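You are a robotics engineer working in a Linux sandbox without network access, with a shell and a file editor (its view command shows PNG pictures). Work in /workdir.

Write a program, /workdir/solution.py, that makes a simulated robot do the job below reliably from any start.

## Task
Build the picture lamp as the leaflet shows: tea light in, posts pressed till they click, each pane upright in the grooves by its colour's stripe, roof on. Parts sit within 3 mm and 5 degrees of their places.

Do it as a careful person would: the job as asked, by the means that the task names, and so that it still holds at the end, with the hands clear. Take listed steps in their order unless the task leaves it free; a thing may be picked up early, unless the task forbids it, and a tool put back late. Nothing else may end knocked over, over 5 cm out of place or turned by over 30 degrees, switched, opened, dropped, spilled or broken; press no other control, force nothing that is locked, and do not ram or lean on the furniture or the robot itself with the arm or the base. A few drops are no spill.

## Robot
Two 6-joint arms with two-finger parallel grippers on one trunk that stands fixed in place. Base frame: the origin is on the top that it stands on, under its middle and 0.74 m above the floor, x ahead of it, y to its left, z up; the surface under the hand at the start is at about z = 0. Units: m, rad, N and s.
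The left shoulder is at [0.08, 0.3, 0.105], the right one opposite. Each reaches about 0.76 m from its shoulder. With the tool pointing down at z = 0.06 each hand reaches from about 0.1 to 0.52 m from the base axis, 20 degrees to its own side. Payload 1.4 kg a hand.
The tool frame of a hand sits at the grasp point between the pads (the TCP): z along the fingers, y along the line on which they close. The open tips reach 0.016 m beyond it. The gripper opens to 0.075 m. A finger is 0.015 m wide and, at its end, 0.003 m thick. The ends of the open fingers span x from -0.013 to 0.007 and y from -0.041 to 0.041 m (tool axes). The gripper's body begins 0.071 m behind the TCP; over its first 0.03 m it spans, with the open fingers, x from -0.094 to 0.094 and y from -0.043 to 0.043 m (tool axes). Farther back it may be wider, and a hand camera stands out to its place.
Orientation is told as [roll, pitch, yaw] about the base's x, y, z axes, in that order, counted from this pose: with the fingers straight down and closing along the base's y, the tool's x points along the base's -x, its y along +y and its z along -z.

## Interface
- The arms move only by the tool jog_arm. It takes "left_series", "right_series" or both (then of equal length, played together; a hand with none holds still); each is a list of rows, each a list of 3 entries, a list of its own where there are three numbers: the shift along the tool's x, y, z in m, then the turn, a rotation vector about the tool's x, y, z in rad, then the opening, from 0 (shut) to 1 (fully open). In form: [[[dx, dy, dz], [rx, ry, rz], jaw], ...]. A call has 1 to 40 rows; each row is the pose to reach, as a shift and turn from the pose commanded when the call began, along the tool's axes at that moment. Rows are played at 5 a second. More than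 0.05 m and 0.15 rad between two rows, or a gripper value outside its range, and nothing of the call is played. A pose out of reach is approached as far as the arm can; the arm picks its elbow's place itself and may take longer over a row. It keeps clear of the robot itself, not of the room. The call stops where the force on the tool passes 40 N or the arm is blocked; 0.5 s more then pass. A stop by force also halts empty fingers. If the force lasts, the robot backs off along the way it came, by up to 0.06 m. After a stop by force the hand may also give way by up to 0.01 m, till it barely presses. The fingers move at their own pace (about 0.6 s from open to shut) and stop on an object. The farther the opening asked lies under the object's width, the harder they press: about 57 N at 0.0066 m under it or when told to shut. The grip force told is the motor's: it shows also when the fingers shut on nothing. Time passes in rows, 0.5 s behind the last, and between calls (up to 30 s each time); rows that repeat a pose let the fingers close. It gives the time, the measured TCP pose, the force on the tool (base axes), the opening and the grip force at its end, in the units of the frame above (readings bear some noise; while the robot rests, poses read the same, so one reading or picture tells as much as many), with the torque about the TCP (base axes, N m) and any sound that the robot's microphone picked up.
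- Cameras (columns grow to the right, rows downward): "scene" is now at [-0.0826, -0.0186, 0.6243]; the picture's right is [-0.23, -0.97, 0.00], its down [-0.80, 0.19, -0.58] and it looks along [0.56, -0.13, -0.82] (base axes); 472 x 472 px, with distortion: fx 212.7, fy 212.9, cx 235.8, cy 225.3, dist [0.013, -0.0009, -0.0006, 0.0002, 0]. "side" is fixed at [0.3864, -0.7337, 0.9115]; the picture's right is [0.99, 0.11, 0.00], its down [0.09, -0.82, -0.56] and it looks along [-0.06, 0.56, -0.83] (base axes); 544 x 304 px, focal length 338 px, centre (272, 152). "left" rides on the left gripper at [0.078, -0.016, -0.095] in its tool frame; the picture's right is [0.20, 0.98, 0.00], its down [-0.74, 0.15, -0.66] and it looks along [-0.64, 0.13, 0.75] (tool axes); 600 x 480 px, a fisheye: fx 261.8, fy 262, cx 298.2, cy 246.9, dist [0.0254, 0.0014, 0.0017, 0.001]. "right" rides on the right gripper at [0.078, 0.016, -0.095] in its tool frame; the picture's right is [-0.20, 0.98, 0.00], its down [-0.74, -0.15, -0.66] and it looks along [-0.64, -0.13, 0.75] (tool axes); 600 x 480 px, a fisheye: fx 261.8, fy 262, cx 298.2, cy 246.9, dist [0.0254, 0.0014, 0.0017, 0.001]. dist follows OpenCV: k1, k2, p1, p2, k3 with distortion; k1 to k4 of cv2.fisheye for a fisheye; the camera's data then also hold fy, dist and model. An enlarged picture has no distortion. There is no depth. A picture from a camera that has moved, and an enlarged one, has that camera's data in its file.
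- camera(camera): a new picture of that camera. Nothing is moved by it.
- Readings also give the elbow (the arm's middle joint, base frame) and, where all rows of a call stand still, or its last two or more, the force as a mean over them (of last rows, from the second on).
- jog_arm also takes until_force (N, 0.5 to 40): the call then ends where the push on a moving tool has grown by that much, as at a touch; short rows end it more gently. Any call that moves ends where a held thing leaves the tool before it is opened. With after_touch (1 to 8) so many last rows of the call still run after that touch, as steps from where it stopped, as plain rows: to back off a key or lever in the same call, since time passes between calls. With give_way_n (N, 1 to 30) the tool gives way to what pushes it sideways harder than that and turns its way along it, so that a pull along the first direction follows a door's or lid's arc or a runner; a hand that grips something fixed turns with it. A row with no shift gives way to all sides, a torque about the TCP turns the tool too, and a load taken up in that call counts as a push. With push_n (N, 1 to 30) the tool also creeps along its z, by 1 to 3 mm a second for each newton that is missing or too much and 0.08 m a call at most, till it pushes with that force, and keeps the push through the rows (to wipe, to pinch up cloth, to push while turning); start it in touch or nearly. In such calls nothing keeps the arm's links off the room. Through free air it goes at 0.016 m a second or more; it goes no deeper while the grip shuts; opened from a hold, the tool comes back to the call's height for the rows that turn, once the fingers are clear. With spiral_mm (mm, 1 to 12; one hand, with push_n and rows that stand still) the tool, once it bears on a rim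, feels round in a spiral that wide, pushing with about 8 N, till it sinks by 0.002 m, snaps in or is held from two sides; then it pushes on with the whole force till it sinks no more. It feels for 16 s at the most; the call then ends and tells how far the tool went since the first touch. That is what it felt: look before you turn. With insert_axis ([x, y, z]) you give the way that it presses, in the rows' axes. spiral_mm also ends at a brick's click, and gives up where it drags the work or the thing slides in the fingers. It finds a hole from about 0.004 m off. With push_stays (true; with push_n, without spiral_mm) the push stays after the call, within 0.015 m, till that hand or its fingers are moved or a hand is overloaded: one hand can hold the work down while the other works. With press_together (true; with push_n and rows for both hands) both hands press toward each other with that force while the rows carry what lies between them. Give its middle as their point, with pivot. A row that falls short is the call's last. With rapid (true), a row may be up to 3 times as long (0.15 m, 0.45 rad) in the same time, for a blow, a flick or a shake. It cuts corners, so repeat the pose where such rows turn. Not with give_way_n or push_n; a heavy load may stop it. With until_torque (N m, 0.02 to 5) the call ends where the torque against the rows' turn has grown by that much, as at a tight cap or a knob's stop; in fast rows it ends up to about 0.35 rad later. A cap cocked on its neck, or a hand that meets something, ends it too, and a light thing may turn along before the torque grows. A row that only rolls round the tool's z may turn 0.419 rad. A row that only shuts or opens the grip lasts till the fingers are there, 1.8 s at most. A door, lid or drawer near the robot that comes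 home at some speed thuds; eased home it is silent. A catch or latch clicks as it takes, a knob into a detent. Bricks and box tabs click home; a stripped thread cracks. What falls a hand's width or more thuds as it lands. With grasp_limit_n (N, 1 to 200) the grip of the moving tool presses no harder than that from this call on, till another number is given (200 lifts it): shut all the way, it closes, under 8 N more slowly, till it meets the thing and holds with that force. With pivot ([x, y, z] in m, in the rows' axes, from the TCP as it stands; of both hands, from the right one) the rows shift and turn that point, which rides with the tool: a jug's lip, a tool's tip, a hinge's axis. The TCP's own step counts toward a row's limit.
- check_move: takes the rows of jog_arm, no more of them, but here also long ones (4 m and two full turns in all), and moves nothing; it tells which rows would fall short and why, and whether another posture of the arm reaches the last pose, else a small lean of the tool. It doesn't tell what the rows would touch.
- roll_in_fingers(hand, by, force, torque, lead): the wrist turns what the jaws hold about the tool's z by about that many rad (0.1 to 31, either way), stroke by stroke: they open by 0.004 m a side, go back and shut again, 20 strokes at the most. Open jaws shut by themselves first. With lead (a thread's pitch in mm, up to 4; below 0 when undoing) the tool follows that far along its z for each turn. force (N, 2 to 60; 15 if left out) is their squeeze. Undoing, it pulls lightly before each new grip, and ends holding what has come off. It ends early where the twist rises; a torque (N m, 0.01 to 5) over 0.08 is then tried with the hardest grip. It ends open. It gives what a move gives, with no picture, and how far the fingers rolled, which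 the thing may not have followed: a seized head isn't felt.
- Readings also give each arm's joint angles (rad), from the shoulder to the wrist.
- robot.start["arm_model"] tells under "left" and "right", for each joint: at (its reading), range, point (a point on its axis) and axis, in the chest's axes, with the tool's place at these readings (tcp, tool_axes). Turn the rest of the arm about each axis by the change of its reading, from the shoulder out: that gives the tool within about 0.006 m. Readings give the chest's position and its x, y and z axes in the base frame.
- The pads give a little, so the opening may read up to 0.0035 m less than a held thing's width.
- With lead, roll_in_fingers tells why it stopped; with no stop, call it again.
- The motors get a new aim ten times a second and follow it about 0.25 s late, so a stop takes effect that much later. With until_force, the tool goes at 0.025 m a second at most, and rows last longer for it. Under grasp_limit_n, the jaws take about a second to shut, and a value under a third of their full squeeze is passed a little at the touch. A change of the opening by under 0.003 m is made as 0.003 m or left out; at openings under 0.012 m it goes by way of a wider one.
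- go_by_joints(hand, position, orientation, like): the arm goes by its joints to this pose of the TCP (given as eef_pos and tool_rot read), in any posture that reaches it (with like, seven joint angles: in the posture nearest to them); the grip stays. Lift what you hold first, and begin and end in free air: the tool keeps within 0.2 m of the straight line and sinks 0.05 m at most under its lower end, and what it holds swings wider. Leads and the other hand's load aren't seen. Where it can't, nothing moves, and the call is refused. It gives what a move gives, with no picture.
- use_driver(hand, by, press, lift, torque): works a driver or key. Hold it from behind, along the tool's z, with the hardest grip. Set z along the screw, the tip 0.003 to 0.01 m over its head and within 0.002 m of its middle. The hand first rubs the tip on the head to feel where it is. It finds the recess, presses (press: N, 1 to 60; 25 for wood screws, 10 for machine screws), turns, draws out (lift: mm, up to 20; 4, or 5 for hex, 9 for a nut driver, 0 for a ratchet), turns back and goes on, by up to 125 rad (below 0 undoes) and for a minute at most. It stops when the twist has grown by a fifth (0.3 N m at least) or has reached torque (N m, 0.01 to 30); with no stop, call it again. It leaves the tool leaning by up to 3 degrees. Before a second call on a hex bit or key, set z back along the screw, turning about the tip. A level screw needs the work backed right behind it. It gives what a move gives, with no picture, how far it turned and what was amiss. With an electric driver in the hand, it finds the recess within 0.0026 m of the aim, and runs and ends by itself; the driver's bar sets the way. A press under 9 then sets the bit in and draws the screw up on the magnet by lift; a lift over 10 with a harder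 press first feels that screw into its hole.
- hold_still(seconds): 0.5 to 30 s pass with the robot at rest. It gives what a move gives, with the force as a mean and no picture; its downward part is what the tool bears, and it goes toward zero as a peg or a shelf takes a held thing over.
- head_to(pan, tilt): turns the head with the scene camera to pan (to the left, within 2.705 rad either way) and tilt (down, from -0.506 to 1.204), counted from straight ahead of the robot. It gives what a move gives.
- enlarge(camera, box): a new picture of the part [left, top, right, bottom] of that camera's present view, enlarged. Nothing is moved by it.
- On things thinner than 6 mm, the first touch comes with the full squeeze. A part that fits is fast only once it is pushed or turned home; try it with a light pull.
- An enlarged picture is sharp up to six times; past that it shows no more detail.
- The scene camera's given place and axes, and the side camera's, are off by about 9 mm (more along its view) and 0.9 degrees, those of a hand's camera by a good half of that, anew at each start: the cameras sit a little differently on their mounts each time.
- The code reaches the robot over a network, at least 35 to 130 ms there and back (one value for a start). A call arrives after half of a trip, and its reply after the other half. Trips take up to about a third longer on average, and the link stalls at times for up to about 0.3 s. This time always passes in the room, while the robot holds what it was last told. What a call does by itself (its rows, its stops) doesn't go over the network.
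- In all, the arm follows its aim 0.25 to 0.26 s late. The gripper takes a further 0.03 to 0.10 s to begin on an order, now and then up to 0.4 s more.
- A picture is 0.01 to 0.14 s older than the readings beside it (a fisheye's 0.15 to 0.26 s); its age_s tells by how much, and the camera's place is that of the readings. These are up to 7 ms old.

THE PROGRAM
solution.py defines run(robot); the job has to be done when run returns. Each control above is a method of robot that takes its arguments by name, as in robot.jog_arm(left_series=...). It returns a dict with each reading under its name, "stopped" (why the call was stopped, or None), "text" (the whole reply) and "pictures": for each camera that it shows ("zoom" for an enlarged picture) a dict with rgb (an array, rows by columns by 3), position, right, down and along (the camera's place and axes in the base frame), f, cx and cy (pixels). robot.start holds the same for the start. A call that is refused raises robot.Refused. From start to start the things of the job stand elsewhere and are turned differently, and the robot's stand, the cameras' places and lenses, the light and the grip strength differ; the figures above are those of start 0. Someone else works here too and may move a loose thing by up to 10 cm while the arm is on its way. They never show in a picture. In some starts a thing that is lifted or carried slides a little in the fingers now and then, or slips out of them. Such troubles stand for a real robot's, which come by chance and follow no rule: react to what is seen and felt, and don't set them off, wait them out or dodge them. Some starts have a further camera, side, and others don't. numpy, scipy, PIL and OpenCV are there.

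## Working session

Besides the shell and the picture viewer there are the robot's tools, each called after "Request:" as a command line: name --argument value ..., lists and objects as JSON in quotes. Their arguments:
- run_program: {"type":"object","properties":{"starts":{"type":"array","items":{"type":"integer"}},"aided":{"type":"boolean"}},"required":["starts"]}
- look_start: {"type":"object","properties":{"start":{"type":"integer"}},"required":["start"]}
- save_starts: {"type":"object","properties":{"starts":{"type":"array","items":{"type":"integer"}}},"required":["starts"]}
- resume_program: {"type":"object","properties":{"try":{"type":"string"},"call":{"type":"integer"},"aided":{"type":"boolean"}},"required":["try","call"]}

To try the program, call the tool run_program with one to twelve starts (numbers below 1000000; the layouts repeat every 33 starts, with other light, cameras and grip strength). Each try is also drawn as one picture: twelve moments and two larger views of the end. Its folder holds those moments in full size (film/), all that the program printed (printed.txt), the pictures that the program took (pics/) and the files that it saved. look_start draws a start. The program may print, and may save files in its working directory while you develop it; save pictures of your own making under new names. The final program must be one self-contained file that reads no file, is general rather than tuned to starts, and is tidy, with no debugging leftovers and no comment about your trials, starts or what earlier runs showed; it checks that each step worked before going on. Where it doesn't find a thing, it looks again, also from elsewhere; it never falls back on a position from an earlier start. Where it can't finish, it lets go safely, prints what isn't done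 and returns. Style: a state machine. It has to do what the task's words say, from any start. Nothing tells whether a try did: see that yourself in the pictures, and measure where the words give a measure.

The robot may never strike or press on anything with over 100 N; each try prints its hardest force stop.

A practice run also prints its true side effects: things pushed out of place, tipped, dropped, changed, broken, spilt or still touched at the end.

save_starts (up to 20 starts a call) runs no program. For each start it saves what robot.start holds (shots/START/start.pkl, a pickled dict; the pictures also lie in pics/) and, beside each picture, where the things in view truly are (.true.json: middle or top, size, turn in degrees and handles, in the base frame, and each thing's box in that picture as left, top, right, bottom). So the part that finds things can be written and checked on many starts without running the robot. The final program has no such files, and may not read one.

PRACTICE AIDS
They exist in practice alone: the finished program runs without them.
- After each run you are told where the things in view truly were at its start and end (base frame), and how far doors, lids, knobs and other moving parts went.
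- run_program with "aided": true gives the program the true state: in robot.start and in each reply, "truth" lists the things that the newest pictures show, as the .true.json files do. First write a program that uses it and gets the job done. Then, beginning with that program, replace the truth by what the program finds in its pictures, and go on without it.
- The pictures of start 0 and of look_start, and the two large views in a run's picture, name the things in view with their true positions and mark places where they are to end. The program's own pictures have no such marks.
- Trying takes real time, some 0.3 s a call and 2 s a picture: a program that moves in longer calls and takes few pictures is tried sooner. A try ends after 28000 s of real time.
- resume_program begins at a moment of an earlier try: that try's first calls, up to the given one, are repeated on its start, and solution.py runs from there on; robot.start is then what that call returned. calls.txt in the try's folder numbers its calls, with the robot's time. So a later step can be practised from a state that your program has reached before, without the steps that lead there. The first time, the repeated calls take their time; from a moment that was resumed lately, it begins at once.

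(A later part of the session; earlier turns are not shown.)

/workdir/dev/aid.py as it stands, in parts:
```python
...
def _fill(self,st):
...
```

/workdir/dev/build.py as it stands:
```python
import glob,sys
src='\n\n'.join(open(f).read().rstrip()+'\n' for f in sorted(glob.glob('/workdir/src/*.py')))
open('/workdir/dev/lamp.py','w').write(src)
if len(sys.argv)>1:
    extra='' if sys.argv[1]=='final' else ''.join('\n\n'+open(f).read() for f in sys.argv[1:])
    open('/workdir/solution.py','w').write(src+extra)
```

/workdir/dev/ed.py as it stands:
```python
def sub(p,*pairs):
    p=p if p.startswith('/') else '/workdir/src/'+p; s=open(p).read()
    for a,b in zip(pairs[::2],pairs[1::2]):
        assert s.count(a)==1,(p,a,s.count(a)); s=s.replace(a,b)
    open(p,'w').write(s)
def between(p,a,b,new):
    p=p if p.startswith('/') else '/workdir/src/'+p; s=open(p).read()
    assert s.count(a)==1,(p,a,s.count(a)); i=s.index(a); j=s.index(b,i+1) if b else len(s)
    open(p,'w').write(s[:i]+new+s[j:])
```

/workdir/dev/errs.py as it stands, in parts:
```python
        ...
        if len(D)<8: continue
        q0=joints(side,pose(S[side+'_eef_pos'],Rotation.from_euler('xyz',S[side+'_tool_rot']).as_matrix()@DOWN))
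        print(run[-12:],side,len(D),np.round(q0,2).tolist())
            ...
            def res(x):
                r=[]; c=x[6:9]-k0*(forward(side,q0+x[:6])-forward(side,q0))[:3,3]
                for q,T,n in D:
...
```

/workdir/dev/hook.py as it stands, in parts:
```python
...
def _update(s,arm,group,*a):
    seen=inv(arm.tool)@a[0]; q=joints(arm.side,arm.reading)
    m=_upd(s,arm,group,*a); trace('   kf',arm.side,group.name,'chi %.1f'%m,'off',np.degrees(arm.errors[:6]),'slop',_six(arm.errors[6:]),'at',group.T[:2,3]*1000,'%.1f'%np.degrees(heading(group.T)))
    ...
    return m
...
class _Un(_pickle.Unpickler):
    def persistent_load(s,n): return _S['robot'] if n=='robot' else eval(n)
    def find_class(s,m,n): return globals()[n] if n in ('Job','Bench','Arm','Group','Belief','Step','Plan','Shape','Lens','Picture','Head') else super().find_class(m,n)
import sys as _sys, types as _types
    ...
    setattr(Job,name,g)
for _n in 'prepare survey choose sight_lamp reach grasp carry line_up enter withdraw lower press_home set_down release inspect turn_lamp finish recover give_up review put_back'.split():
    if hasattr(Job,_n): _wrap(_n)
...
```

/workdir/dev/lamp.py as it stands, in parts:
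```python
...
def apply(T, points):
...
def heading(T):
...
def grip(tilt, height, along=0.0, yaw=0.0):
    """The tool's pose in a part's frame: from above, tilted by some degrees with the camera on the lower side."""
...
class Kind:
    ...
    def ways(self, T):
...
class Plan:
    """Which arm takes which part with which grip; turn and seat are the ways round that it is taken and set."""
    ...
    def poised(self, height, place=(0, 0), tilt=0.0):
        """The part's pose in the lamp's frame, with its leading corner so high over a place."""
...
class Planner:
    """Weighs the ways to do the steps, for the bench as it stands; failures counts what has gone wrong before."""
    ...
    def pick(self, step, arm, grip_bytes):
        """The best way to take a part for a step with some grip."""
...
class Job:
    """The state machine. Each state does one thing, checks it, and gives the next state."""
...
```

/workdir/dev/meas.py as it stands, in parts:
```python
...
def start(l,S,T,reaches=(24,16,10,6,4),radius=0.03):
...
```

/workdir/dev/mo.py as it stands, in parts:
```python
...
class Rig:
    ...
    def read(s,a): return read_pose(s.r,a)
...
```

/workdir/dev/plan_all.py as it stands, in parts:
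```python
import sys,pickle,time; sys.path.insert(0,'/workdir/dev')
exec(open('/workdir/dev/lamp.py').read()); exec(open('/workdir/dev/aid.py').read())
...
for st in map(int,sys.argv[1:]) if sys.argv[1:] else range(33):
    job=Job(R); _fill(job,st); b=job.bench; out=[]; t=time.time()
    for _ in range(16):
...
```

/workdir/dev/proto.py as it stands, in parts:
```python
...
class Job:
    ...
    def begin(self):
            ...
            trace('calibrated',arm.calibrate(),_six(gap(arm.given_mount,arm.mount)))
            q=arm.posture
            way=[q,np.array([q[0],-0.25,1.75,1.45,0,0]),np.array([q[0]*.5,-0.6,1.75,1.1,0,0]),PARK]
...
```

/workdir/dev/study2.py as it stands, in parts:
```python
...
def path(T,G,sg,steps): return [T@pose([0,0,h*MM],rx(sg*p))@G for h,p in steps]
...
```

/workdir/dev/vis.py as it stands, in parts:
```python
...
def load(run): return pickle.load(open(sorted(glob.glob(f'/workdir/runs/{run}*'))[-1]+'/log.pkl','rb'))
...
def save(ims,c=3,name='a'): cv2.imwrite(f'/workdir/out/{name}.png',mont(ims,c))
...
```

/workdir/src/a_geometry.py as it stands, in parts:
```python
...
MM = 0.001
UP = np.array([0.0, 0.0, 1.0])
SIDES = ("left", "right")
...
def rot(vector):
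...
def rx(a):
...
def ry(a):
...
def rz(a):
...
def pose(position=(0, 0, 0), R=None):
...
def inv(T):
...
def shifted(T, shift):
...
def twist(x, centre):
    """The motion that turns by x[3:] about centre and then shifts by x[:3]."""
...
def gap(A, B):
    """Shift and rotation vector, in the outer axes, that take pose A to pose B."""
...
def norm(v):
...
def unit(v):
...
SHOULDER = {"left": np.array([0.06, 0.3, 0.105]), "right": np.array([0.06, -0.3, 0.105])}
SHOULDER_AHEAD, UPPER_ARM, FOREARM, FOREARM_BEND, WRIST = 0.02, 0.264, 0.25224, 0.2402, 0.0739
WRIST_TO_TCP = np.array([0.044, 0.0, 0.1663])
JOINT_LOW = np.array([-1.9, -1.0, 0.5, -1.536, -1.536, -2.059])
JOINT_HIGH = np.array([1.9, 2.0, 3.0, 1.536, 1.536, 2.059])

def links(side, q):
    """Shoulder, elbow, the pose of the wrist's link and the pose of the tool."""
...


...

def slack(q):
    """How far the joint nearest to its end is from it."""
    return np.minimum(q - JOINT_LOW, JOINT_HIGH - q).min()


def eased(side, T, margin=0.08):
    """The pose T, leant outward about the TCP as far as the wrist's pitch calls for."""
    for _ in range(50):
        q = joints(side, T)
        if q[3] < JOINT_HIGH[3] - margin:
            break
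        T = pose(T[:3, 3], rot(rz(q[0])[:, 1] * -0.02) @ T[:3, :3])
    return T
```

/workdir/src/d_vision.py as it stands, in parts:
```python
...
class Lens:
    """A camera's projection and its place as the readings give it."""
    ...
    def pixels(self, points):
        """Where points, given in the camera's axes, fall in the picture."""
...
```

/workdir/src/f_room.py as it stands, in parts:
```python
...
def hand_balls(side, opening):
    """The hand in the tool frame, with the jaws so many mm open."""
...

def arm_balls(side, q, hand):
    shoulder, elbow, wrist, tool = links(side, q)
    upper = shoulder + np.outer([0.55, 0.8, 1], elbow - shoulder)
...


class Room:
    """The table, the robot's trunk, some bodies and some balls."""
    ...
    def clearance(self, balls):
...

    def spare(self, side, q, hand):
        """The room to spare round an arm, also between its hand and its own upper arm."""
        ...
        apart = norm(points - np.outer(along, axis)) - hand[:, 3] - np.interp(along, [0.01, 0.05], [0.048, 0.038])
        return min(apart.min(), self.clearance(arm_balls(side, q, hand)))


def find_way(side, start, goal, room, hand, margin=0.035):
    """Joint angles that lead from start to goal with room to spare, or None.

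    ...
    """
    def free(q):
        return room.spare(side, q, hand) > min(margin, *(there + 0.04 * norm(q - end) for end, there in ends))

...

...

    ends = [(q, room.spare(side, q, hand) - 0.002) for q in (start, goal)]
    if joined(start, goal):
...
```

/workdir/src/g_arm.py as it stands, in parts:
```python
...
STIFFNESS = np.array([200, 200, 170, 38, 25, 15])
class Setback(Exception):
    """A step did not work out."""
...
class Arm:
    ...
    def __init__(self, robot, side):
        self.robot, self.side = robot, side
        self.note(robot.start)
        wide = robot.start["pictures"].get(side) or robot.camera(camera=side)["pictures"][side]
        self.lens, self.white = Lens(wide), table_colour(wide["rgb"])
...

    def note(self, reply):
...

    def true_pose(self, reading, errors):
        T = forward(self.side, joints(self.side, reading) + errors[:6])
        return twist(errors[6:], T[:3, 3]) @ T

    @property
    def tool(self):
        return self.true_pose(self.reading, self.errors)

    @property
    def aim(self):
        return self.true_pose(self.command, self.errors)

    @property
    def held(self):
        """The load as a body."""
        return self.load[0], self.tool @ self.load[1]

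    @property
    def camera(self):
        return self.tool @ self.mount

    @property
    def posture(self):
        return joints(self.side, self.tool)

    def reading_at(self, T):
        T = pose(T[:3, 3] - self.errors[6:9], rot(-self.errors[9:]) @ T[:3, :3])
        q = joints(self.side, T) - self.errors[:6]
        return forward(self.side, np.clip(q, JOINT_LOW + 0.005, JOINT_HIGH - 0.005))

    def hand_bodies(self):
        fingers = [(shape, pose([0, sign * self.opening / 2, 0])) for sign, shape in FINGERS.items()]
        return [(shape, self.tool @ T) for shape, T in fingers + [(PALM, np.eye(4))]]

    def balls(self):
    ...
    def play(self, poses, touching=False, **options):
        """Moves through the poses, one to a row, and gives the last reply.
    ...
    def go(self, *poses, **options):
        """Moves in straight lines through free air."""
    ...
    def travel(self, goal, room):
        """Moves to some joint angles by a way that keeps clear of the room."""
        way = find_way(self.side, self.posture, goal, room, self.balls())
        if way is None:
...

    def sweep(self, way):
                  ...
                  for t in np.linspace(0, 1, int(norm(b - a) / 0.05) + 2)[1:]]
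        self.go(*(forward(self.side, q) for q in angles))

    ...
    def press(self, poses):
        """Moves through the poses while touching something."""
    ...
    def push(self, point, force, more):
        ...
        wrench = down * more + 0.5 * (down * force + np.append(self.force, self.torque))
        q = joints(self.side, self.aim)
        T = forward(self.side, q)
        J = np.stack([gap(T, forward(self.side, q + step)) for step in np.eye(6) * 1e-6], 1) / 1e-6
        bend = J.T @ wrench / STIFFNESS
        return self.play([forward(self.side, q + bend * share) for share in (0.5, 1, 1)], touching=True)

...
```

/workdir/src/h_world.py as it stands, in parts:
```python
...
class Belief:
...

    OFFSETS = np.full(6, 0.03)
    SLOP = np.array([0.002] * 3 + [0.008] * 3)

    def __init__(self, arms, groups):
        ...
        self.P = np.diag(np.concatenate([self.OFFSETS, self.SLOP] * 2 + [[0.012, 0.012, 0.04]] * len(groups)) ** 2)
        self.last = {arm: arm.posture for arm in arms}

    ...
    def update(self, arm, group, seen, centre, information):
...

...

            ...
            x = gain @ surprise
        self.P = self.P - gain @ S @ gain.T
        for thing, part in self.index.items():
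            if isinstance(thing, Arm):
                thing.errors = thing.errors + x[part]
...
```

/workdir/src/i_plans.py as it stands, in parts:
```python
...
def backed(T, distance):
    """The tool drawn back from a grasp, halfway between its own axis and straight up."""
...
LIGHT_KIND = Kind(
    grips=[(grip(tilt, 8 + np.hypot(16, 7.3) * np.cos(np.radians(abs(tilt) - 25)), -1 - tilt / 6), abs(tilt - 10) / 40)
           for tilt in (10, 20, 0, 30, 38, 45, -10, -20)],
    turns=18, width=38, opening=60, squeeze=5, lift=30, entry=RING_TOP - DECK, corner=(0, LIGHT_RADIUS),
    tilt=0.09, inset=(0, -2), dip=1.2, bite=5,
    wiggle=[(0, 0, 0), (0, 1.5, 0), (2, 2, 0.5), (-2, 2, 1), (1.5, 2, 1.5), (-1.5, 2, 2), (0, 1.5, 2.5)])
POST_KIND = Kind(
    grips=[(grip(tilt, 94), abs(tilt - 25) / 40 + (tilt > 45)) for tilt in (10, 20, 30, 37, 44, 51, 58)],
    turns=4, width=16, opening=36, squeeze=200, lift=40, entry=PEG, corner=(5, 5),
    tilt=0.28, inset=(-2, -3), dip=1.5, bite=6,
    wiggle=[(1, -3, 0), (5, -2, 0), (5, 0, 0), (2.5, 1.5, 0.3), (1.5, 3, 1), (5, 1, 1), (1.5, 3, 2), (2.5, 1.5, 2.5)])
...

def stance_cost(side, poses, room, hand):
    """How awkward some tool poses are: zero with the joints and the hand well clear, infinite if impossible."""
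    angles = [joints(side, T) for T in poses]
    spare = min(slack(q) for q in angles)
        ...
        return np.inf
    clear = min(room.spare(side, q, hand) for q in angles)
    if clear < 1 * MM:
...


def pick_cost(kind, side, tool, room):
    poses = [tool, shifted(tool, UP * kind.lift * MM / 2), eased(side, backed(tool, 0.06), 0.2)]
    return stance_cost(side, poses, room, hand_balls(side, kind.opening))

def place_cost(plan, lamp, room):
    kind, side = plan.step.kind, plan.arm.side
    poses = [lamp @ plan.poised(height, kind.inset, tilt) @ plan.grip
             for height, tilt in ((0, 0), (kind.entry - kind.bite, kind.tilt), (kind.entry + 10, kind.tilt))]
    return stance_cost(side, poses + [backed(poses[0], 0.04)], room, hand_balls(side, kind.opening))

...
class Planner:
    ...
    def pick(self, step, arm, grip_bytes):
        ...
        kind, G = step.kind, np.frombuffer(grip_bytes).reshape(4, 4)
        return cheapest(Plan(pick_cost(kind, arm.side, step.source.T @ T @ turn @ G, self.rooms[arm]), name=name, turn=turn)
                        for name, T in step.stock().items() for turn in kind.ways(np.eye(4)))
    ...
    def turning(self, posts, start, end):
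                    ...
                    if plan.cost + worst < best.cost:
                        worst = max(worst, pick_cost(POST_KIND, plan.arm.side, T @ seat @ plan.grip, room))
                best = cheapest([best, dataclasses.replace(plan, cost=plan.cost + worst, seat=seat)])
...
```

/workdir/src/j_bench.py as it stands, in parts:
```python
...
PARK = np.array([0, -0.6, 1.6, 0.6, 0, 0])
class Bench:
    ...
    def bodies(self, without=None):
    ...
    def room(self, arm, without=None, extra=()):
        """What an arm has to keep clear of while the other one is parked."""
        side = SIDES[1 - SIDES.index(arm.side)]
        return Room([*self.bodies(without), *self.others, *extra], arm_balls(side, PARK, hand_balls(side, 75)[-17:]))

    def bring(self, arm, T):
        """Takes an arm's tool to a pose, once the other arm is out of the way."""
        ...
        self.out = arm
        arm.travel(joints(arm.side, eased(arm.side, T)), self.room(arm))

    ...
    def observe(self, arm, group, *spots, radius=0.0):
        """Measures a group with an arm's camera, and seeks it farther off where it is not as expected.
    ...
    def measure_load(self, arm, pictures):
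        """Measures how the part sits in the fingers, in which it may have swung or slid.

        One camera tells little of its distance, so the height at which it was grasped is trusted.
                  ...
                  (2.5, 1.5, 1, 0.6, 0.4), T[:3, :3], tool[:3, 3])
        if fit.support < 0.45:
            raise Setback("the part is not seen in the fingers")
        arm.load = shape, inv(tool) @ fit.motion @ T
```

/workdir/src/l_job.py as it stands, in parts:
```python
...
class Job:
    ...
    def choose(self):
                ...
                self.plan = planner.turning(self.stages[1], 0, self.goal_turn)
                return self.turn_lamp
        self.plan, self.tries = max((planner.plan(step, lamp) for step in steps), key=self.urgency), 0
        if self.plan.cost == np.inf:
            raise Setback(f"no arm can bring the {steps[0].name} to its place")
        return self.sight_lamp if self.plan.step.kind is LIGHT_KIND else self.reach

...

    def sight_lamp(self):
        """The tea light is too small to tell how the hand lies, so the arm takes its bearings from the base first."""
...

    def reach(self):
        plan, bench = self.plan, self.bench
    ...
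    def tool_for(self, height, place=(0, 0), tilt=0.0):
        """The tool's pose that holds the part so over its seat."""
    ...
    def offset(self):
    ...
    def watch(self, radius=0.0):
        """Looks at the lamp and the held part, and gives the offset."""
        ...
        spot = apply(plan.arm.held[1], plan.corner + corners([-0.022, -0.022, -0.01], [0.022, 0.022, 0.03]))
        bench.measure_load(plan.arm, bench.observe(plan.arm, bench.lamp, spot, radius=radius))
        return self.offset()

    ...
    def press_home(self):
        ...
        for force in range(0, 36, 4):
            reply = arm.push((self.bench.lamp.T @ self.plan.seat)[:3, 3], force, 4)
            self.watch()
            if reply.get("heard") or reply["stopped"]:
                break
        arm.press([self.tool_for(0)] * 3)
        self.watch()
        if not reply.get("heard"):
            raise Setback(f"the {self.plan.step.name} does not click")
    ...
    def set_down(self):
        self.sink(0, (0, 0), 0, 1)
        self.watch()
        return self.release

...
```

View /workdir/out/a.png

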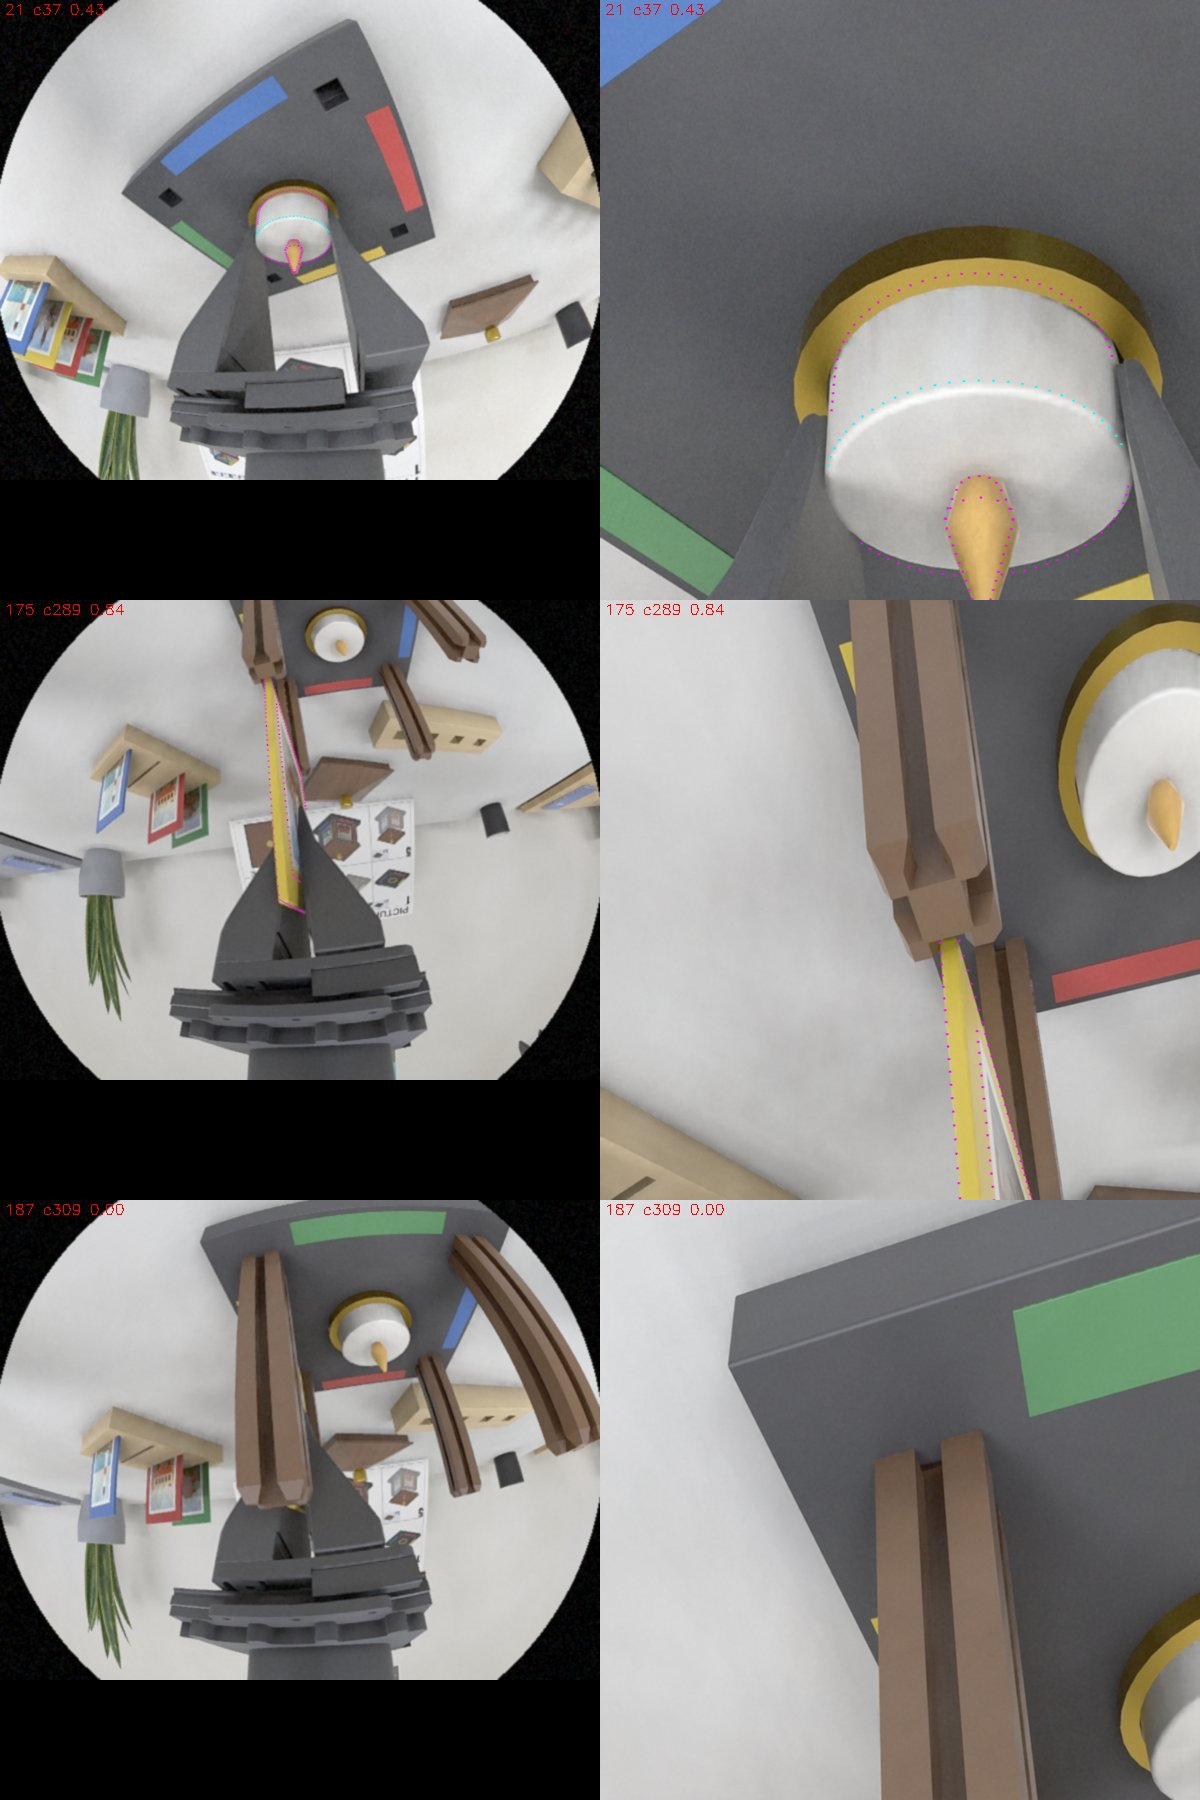

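```bash
cd /workdir && python3 - <<'E'
exec(open('/workdir/dev/ed.py').read())
between('a_geometry.py','def links(side, q):',None,'''def slack(q):
    """How far the joint nearest to its end is from it."""
    return np.minimum(q - JOINT_LOW, JOINT_HIGH - q).min()


class Chain:
    """An arm's links, moved by the joint angles as they are read.

    offsets: how far the joints truly are from their readings; in the posture home they only turn the tool.
    """

    def __init__(self, side, offsets=np.zeros(6), home=None):
        self.side, self.offsets, self.foot = side, offsets, SHOULDER[side]
        if home is not None:
            self.foot = self.foot + (self.forward(home - offsets) - self.forward(home))[:3, 3]

    def links(self, q):
        """Shoulder, elbow, the pose of the wrist's link and the pose of the tool."""
        q = q + self.offsets
        Z = rz(q[0])
        shoulder = self.foot + Z[:, 0] * SHOULDER_AHEAD
        elbow = shoulder + (Z @ ry(q[1]))[:, 2] * UPPER_ARM
        wrist = pose(elbow + (Z @ ry(q[1] + q[2] - FOREARM_BEND))[:, 2] * FOREARM, Z @ ry(q[1] + q[2] + q[3]))
        R = wrist[:3, :3] @ rx(q[4]) @ rz(q[5])
        return shoulder, elbow, wrist, pose(wrist[:3, 3] + wrist[:3, 2] * WRIST + R @ WRIST_TO_TCP, R)

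    def forward(self, q):
        return self.links(q)[3]

    def joints(self, T):
        """The joint angles for a tool pose; beyond reach, those of the stretched arm."""
        hub = T[:3, 3] - T[:3, :3] @ WRIST_TO_TCP - self.foot
        yaw = np.arctan2(hub[1], hub[0])
        M = rz(-yaw) @ T[:3, :3]
        pitch = (np.arctan2(M[0, 2], M[2, 2]) + np.pi / 2) % (2 * np.pi) - np.pi / 2
        x = np.hypot(hub[0], hub[1]) - SHOULDER_AHEAD - WRIST * np.sin(pitch)
        z = hub[2] - WRIST * np.cos(pitch)
        cosine = np.clip((x * x + z * z - UPPER_ARM ** 2 - FOREARM ** 2) / (2 * UPPER_ARM * FOREARM), -1, 1)
        bend = np.arccos(cosine)
        lift = np.arctan2(x, z) - np.arctan2(FOREARM * np.sin(bend), UPPER_ARM + FOREARM * cosine)
        elbow = bend + FOREARM_BEND
        return np.array([yaw, lift, elbow, pitch - lift - elbow,
                         np.arcsin(np.clip(-M[1, 2], -1, 1)), np.arctan2(M[1, 0], M[1, 1])]) - self.offsets

    def eased(self, T, margin=0.08):
        """The pose T, leant outward about the TCP as far as the wrist's pitch calls for."""
        for _ in range(50):
            q = self.joints(T)
            if q[3] < JOINT_HIGH[3] - margin:
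                break
            T = pose(T[:3, 3], rot(rz(q[0])[:, 1] * -0.02) @ T[:3, :3])
        return T
''')
sub('f_room.py','''def arm_balls(side, q, hand):
    shoulder, elbow, wrist, tool = links(side, q)''','''def arm_balls(chain, q, hand):
    shoulder, elbow, wrist, tool = chain.links(q)''',
'def spare(self, side, q, hand):','def spare(self, chain, q, hand):','tool = links(side, q)','tool = chain.links(q)',
'self.clearance(arm_balls(side, q, hand))','self.clearance(arm_balls(chain, q, hand))',
'def find_way(side,','def find_way(chain,','room.spare(side, q, hand) > min','room.spare(chain, q, hand) > min','room.spare(side, q, hand) - 0.002','room.spare(chain, q, hand) - 0.002')
between('g_arm.py','    def true_pose(self','    def hand_bodies','''    def true_pose(self, reading, errors):
        T = Chain(self.side, errors[:6], self.home).forward(self.nominal.joints(reading))
        return twist(errors[6:], T[:3, 3]) @ T

    @property
    def chain(self):
        return Chain(self.side, self.errors[:6], self.home)

    @property
    def tool(self):
        return self.true_pose(self.reading, self.errors)

    @property
    def aim(self):
        return self.true_pose(self.command, self.errors)

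    @property
    def held(self):
        """The load as a body."""
        return self.load[0], self.tool @ self.load[1]

    @property
    def camera(self):
        return self.tool @ self.mount

    @property
    def posture(self):
        return self.nominal.joints(self.reading)

    def reading_at(self, T):
        q = self.chain.joints(pose(T[:3, 3] - self.errors[6:9], rot(-self.errors[9:]) @ T[:3, :3]))
        return self.nominal.forward(np.clip(q, JOINT_LOW + 0.005, JOINT_HIGH - 0.005))

''')
sub('g_arm.py','''        self.robot, self.side = robot, side
        self.note(robot.start)
''','''        self.robot, self.side, self.nominal = robot, side, Chain(side)
        self.note(robot.start)
        self.home = self.posture
''','find_way(self.side, self.posture','find_way(self.chain, self.posture','self.go(*(forward(self.side, q) for q in angles))','self.go(*map(self.chain.forward, angles))',
'''        q = joints(self.side, self.aim)
        T = forward(self.side, q)
        J = np.stack([gap(T, forward(self.side, q + step)) for step in np.eye(6) * 1e-6], 1) / 1e-6
        bend = J.T @ wrench / STIFFNESS
        return self.play([forward(self.side, q + bend * share) for share in (0.5, 1, 1)], touching=True)''',
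'''        forward, q = self.chain.forward, self.chain.joints(self.aim)
        J = np.stack([gap(forward(q), forward(q + step)) for step in np.eye(6) * 1e-6], 1) / 1e-6
        bend = J.T @ wrench / STIFFNESS
        return self.play([forward(q + bend * share) for share in (0.5, 1, 1)], touching=True)''')
sub('h_world.py','OFFSETS = np.full(6, 0.03)','OFFSETS = np.array([0.013, 0.012, 0.016, 0.055, 0.04, 0.05])',
'        self.last = {arm: arm.posture for arm in arms}','        self.last, self.sighted = {arm: arm.posture for arm in arms}, set()',
'        self.P = self.P - gain @ S @ gain.T\n','        self.P = self.P - gain @ S @ gain.T\n        self.sighted.add(arm)\n')
sub('i_plans.py','''def stance_cost(side, poses''','''def stance_cost(chain, poses''','angles = [joints(side, T) for T in poses]','angles = [chain.joints(T) for T in poses]',
'room.spare(side, q, hand)','room.spare(chain, q, hand)',
'''def pick_cost(kind, side, tool, room):
    poses = [tool, shifted(tool, UP * kind.lift * MM / 2), eased(side, backed(tool, 0.06), 0.2)]
    return stance_cost(side, poses, room, hand_balls(side, kind.opening))''','''def pick_cost(kind, chain, tool, room):
    poses = [tool, shifted(tool, UP * kind.lift * MM / 2), chain.eased(backed(tool, 0.06), 0.2)]
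    return stance_cost(chain, poses, room, hand_balls(chain.side, kind.opening))''',
'kind, side = plan.step.kind, plan.arm.side','kind, chain = plan.step.kind, plan.arm.chain',
'return stance_cost(side, poses + [backed(poses[0], 0.04)], room, hand_balls(side, kind.opening))','return stance_cost(chain, poses + [backed(poses[0], 0.04)], room, hand_balls(chain.side, kind.opening))',
'pick_cost(kind, arm.side, step','pick_cost(kind, arm.chain, step','pick_cost(POST_KIND, plan.arm.side,','pick_cost(POST_KIND, plan.arm.chain,')
sub('j_bench.py','''        side = SIDES[1 - SIDES.index(arm.side)]
        return Room([*self.bodies(without), *self.others, *extra], arm_balls(side, PARK, hand_balls(side, 75)[-17:]))''',
'''        other = self.arms[1 - self.arms.index(arm)]
        return Room([*self.bodies(without), *self.others, *extra],
                    arm_balls(other.chain, PARK, hand_balls(other.side, 75)[-17:]))''',
'arm.travel(joints(arm.side, eased(arm.side, T)), self.room(arm))','arm.travel(arm.chain.joints(arm.chain.eased(T)), self.room(arm))',
'''        if fit.support < 0.45:
            raise Setback("the part is not seen in the fingers")
        arm.load = shape, inv(tool) @ fit.motion @ T''','''        seen = fit.support > 0.45 and fit.count > 40
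        if seen:
            arm.load = shape, inv(tool) @ fit.motion @ T
        return seen''',
'''"""Measures how the part sits in the fingers, in which it may have swung or slid.
''','''"""Measures how the part sits in the fingers, in which it may have swung or slid; tells whether it is seen.
''')
s=open('/workdir/src/l_job.py').read().replace('eased(arm.side, ','arm.chain.eased('); open('/workdir/src/l_job.py','w').write(s)
between('l_job.py','    def sight_lamp','    def reach','''    def take_bearings(self):
        """An arm's first look goes to the base, which shows best how far the hand is from its readings."""
        plan, bench = self.plan, self.bench
        bench.bring(plan.arm, backed(bench.lamp.T @ plan.seat @ plan.grip, 0.09))
        bench.observe(plan.arm, bench.lamp, radius=0.04)
        return self.choose

''')
sub('l_job.py','''                return self.turn_lamp
''','''                return self.turn_lamp if self.plan.arm in self.bench.belief.sighted else self.take_bearings
''','return self.sight_lamp if self.plan.step.kind is LIGHT_KIND else self.reach','return self.reach if self.plan.arm in self.bench.belief.sighted else self.take_bearings',
'''        bench.measure_load(plan.arm, bench.observe(plan.arm, bench.lamp, spot, radius=radius))
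        return''','''        seen = bench.measure_load(plan.arm, bench.observe(plan.arm, bench.lamp, spot, radius=radius))
        if not seen and self.offset()[2] > plan.step.kind.entry:
            raise Setback(f"the {plan.step.name} is not seen in the fingers")
        return''',
'''force, 4)
            self.watch()
''','''force, 4)
''','''        arm.press([self.tool_for(0)] * 3)
        self.watch()
''','''        arm.press([self.tool_for(0)] * 3)
''','''        self.sink(0, (0, 0), 0, 1)
        self.watch()
''','''        self.sink(0, (0, 0), 0, 1)
''')
sub('/workdir/dev/hook.py','sight_lamp','take_bearings','q=joints(arm.side,arm.reading)','q=arm.posture',"'Picture','Head')","'Picture','Head','Chain')")
sub('/workdir/dev/plan_all.py',"b=job.bench;","b=job.bench; b.belief.sighted=set(b.arms)\n    for a in b.arms: a.errors[3]=np.radians(float(os.environ.get('WP',0)))\n    pass;","import sys,","import os,sys,")
s=open('/workdir/dev/errs.py').read().replace('joints(side,','Chain(side).joints(').replace('forward(side,','Chain(side).forward('); open('/workdir/dev/errs.py','w').write(s)
E
grep -n "joints(\|forward(\|eased(" src/*.py | grep -v "chain\.\|self\.\|nominal" ; python3 dev/build.py dev/aid.py dev/hook.py
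(WP=-7 python3 dev/plan_all.py > /tmp/p1.txt 2>&1 &) ; WP=6 python3 dev/plan_all.py > /tmp/p2.txt 2>&1; sleep 20; grep -c . /tmp/p1.txt /tmp/p2.txt; grep FAIL /tmp/p1.txt /tmp/p2.txt | cut -c1-220; grep -c TURN /tmp/p1.txt /tmp/p2.txt; tail -3 /tmp/p1.txt
```

```text
src/a_geometry.py:139:    def forward(self, q):
src/a_geometry.py:142:    def joints(self, T):
src/a_geometry.py:157:    def eased(self, T, margin=0.08):
src/g_arm.py:146:        J = np.stack([gap(forward(q), forward(q + step)) for step in np.eye(6) * 1e-6], 1) / 1e-6
/tmp/p1.txt:19
/tmp/p2.txt:33
/tmp/p2.txt: 2 FAIL no arm can bring the tea light to its place 0s
/tmp/p2.txt:23 T:l10/0.3 P:l20/0.2 P:l20/0.2 P:l20/0.2 FAIL no arm can bring the post 4 to its place 1s
/tmp/p1.txt:12
/tmp/p2.txt:10
16 T:r10/0.3 P:l30/0.5 P:l30/0.2 P:r20/0.4 P:r20/1.4 TURN+48(r0.2) y:r30z64/0.4 b:r30/0.3 TURN-48(r0.3) r:r30/0.1 g:r30/0.1 R:r30/0.0 7s
17 T:r10/0.3 P:r30/0.1 P:r30/0.1 P:r20/0.1 P:r30/0.1 TURN-48(r0.2) y:r30z64/0.4 b:r30/0.2 TURN+40(r0.3) r:r30/0.2 g:r30z64/0.4 R:r40/0.3 5s
18 T:r10/0.3 P:l44/0.9 P:l30/0.2 P:l30/0.2 P:r20/0.5 b:r20z50/2.0 r:r30z64/0.6 y:r20z50/2.2 g:r20z64/1.4 R:r30/0.2 2s
```

```bash
cd /workdir && cat > /tmp/a.py <<'E'
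import sys; sys.path.insert(0,'/workdir/dev')
from vis import *
ims=[]
for st in (2,26,16):
    L=load(f'007_start{st}' if st!=2 else '007_start2') if st!=2 else pickle.load(open('/workdir/runs/007_start2/log.pkl','rb'))
    l=L[8]; lens=Lens(l['pic']); 
    xs,ys=np.meshgrid(np.linspace(0.25,-0.1,350),np.linspace(0.45,-0.45,900),indexing='ij')
    uv=lens.pixels(apply(inv(lens.T),np.stack([xs,ys,0*xs],-1))).astype('f4')
    im=cv2.remap(l['pic']['rgb'],uv,None,cv2.INTER_CUBIC)[:,:,::-1].copy()
    for y in (0.3,-0.3): cv2.drawMarker(im,(int((0.45-y)*1000),190),(0,0,255))
    cv2.putText(im,str(st),(4,14),0,0.5,(0,0,255),1); ims.append(im)
save(ims,1)
E
python3 /tmp/a.py; sleep 30; grep FAIL /tmp/p1.txt | cut -c1-200; grep -c . /tmp/p1.txt
```

```text
33
```

View /workdir/out/a.png

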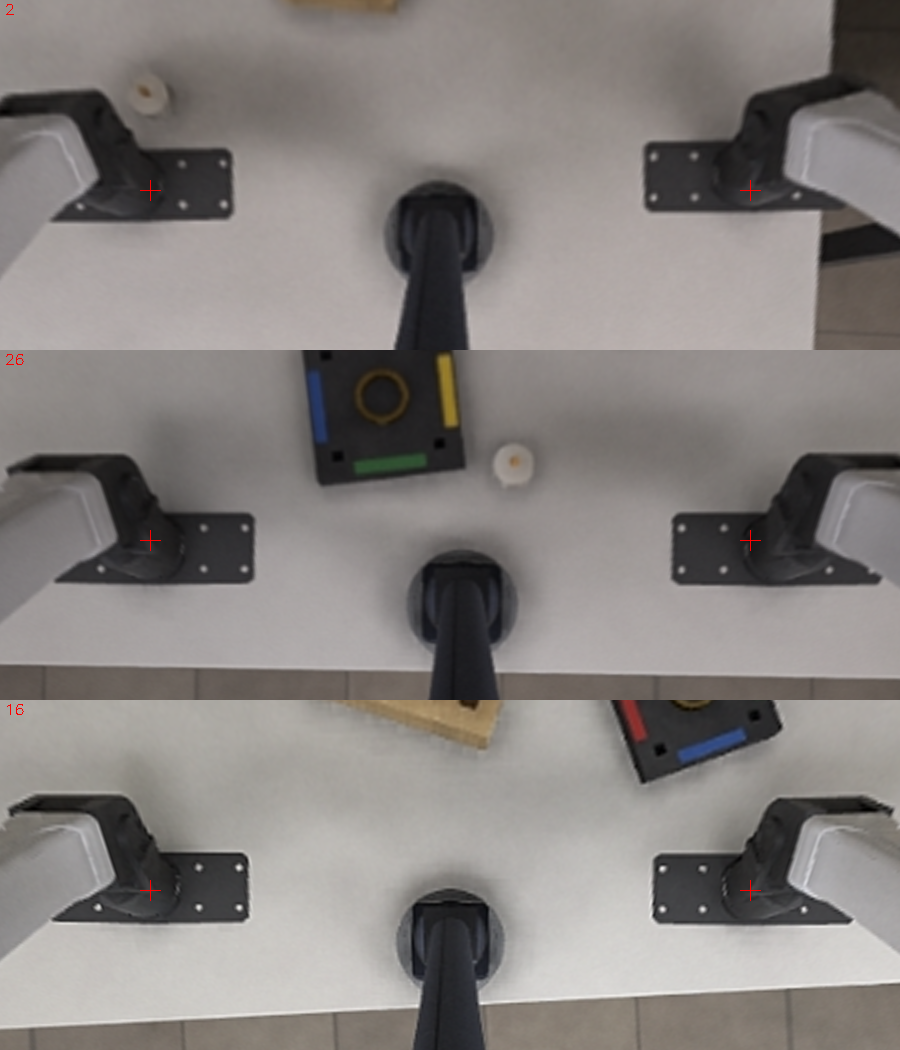

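```bash
cd /workdir && python3 - <<'E'
exec(open('/workdir/dev/ed.py').read())
sub('a_geometry.py','''        return T
''' if 0 else '''            T = pose(T[:3, 3], rot(rz(q[0])[:, 1] * -0.02) @ T[:3, :3])
        return T
''','''            T = pose(T[:3, 3], rot(rz(q[0])[:, 1] * -0.02) @ T[:3, :3])
        return T


NOMINAL = {side: Chain(side) for side in SIDES}
''')
between('f_room.py','def arm_balls','    upper = ','''def arm_balls(side, tool, hand):
    """The hand's balls at a tool pose, then three along the upper arm, then forearm and wrist."""
    shoulder, elbow, wrist, _ = NOMINAL[side].links(NOMINAL[side].joints(tool))
''')
between('f_room.py','    def spare','def find_way','''    def spare(self, side, tool, hand):
        """The room to spare round an arm, also between its hand and its own upper arm."""
        balls = arm_balls(side, tool, hand)
        middle, elbow = balls[[len(hand), len(hand) + 2], :3]
        axis = unit(elbow - middle)
        points = balls[:len(hand), :3] - (elbow - axis * UPPER_ARM)
        along = np.clip(points @ axis, 0, UPPER_ARM)
        apart = norm(points - np.outer(along, axis)) - hand[:, 3] - np.interp(along, [0.01, 0.05], [0.048, 0.038])
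        return min(apart.min(), self.clearance(balls))


''')
sub('f_room.py','''    def free(q):
        return room.spare(chain, q, hand) >''','''    def spare(q):
        return room.spare(chain.side, chain.forward(q), hand)

    def free(q):
        return spare(q) >''','room.spare(chain, q, hand) - 0.002','spare(q) - 0.002')
sub('i_plans.py','room.spare(chain, q, hand) for q in angles','room.spare(chain.side, T, hand) for T in poses')
sub('j_bench.py','arm_balls(other.chain, PARK, ','arm_balls(other.side, other.chain.forward(PARK), ')
sub('g_arm.py','self.nominal = robot, side, Chain(side)','self.nominal = robot, side, NOMINAL[side]')
E
python3 dev/build.py dev/aid.py dev/hook.py; WP=6 python3 dev/plan_all.py 2 23 8 14 31;  WP=-7 python3 dev/plan_all.py 2 23 8 14 31; python3 dev/plan_all.py 23
```

```text
 2 T:l20/1.6 P:l20/0.1 P:l20/0.1 P:l20/0.2 P:l20/0.1 y:l20z50/1.1 r:l30/0.1 g:l30/0.1 b:l30z64/0.5 R:l30/0.0 1s
23 T:l10/0.3 P:l20/0.2 P:l20/0.2 P:l20/0.2 FAIL no arm can bring the post 4 to its place 1s
 8 T:r10/0.3 P:r30/0.3 P:r20/0.2 P:r30/0.2 P:r37/0.5 TURN+24(r0.1) y:l58z91/1.1 b:l45z89/1.9 r:r30/0.5 g:r30/0.2 R:r50/0.8 2s
14 T:l10/0.3 P:l30/0.1 P:l20/0.1 P:l20/0.1 P:l20/0.1 b:r30/0.4 y:r30/0.1 TURN-24(r0.1) r:l30/0.9 g:r30/0.4 R:l30/0.4 2s
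31 T:r10/0.3 P:r20/0.2 P:r20/0.1 P:r20/0.2 P:r20/0.2 b:r40z64/2.1 r:r20/0.3 g:r30/0.2 y:r30z64/0.5 R:r30/0.0 1s
 2 T:l20/1.7 P:l20/0.1 P:l20/0.1 P:l20/0.1 P:l20/0.1 r:l30/0.1 g:l30/0.1 TURN-24(l0.1) y:l30z64/0.4 b:l30/0.1 R:l30/0.2 3s
23 T:l10/0.3 P:l20/0.2 P:l20/0.2 P:l20/0.2 P:l20/0.7 y:l40z64/0.8 g:l30z64/0.4 r:l30/0.2 b:l30z64/0.7 R:l30/0.1 1s
 8 T:r10/0.4 P:r30/0.3 P:r30/0.2 P:r30/0.2 P:r30/0.2 TURN+40(r0.1) y:l58z91/1.0 b:l45z89/2.5 TURN-16(l0.3) r:r30/0.5 g:r30/0.2 R:r50/0.6 5s
14 T:r10/0.3 P:l30/0.5 P:l30/0.1 P:l20/0.1 P:l20/0.1 TURN-40(l0.2) r:r40/0.7 g:r30/0.1 TURN+16(r0.2) b:r30/0.1 y:r30/0.0 R:l30/0.5 6s
31 T:r10/0.3 P:r30/0.2 P:r20/0.1 P:r20/0.2 P:r20/0.2 b:r58z91/2.1 r:r20z50/0.9 g:r30/0.3 y:r40z64/0.7 R:r30/0.0 1s
23 T:l10/0.3 P:l20/0.2 P:l20/0.2 P:l20/0.2 P:l10/0.9 y:l30z64/0.4 g:l30/0.2 r:l30/0.1 b:l30z64/0.4 R:l30/0.1 1s
```

```bash
cd /workdir && cat > /tmp/a.py <<'E'
import sys,pickle,time; sys.path.insert(0,'/workdir/dev')
exec(open('/workdir/dev/lamp.py').read()); exec(open('/workdir/dev/aid.py').read())
np.set_printoptions(precision=2,suppress=True)
class R: start=pickle.load(open('/workdir/shots/0/start.pkl','rb'))
job=Job(R); _fill(job,23); b=job.bench; print(b.lamp.T[:3,3],np.degrees(heading(b.lamp.T)),b.posts.T[:3,3])
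for a in b.arms: a.errors[3]=np.radians(6)
b.lamp.parts={s.name:(s.shape,s.seat) for s in job.stages[1][:3]}
P=Planner(b,job.failures); step=job.stages[1][3]; print((b.lamp.T@step.seat)[:3,3])
for arm in b.arms:
  room=P.room(arm,b.lamp.T)
  for tilt in (-10,0,10,20,30,37,44,51,58):
    G=grip(tilt,94); out=[]
    for seat in POST_KIND.ways(step.seat):
        plan=Plan(0,step,arm,grip=G,seat=seat,mirror=np.copysign(1, apply(inv(b.lamp.T @ seat), SHOULDER[arm.side])[1])); k=POST_KIND
        poses=[b.lamp.T@plan.poised(h,k.inset,t)@G for h,t in ((0,0),(4,k.tilt),(20,k.tilt))]; poses.append(backed(poses[0],.04))
        sl=min(slack(arm.chain.joints(T)) for T in poses)
        if sl>-0.1: out.append('%.2f/%s'%(sl,[round(room.spare(arm.side,T,hand_balls(arm.side,36))*1000) for T in poses]))
    print(arm.side,tilt,'pick %.1f'%P.pick(step,arm,G.tobytes()).cost,out)
E
python3 /tmp/a.py
```

```text
[0.27 0.26 0.  ] -150.0 [0.15 0.5  0.  ]
[0.2  0.28 0.01]
left -10 pick 0.0 ['0.07/[28, 15, 21, 51]', '0.07/[28, 28, 33, 56]']
left 0 pick 0.0 ['0.13/[41, 20, 28, 55]', '0.13/[41, 26, 33, 56]']
left 10 pick 0.0 ['-0.01/[48, 15, 23, 51]', '0.00/[51, 20, 28, 51]']
left 20 pick 0.0 ['-0.08/[42, 11, 19, 48]']
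left 30 pick 0.0 ['-0.06/[39, 7, 19, 43]']
left 37 pick 0.1 []
left 44 pick 0.1 []
left 51 pick 0.1 []
left 58 pick 0.2 []
right -10 pick inf []
right 0 pick inf []
right 10 pick inf []
right 20 pick inf []
right 30 pick inf []
right 37 pick inf []
right 44 pick inf []
right 51 pick inf []
right 58 pick inf ['0.27/[8, 10, 24, 29]']
```

```bash
cd /workdir && python3 - <<'E'
exec(open('/workdir/dev/ed.py').read())
sub('i_plans.py','for tilt in (10, 20, 30, 37, 44, 51, 58)]','for tilt in (10, 20, 30, 37, 44, 51, 58, 0, -10)]')
E
python3 dev/build.py dev/aid.py dev/hook.py; WP=6 python3 dev/plan_all.py 23
```

```text
23 T:l10/0.3 P:l20/0.2 P:l20/0.2 P:l20/0.2 P:l0/0.9 y:l30/0.3 g:l30/0.2 r:l30/0.1 b:l30/0.3 R:l30/0.1 1s
```

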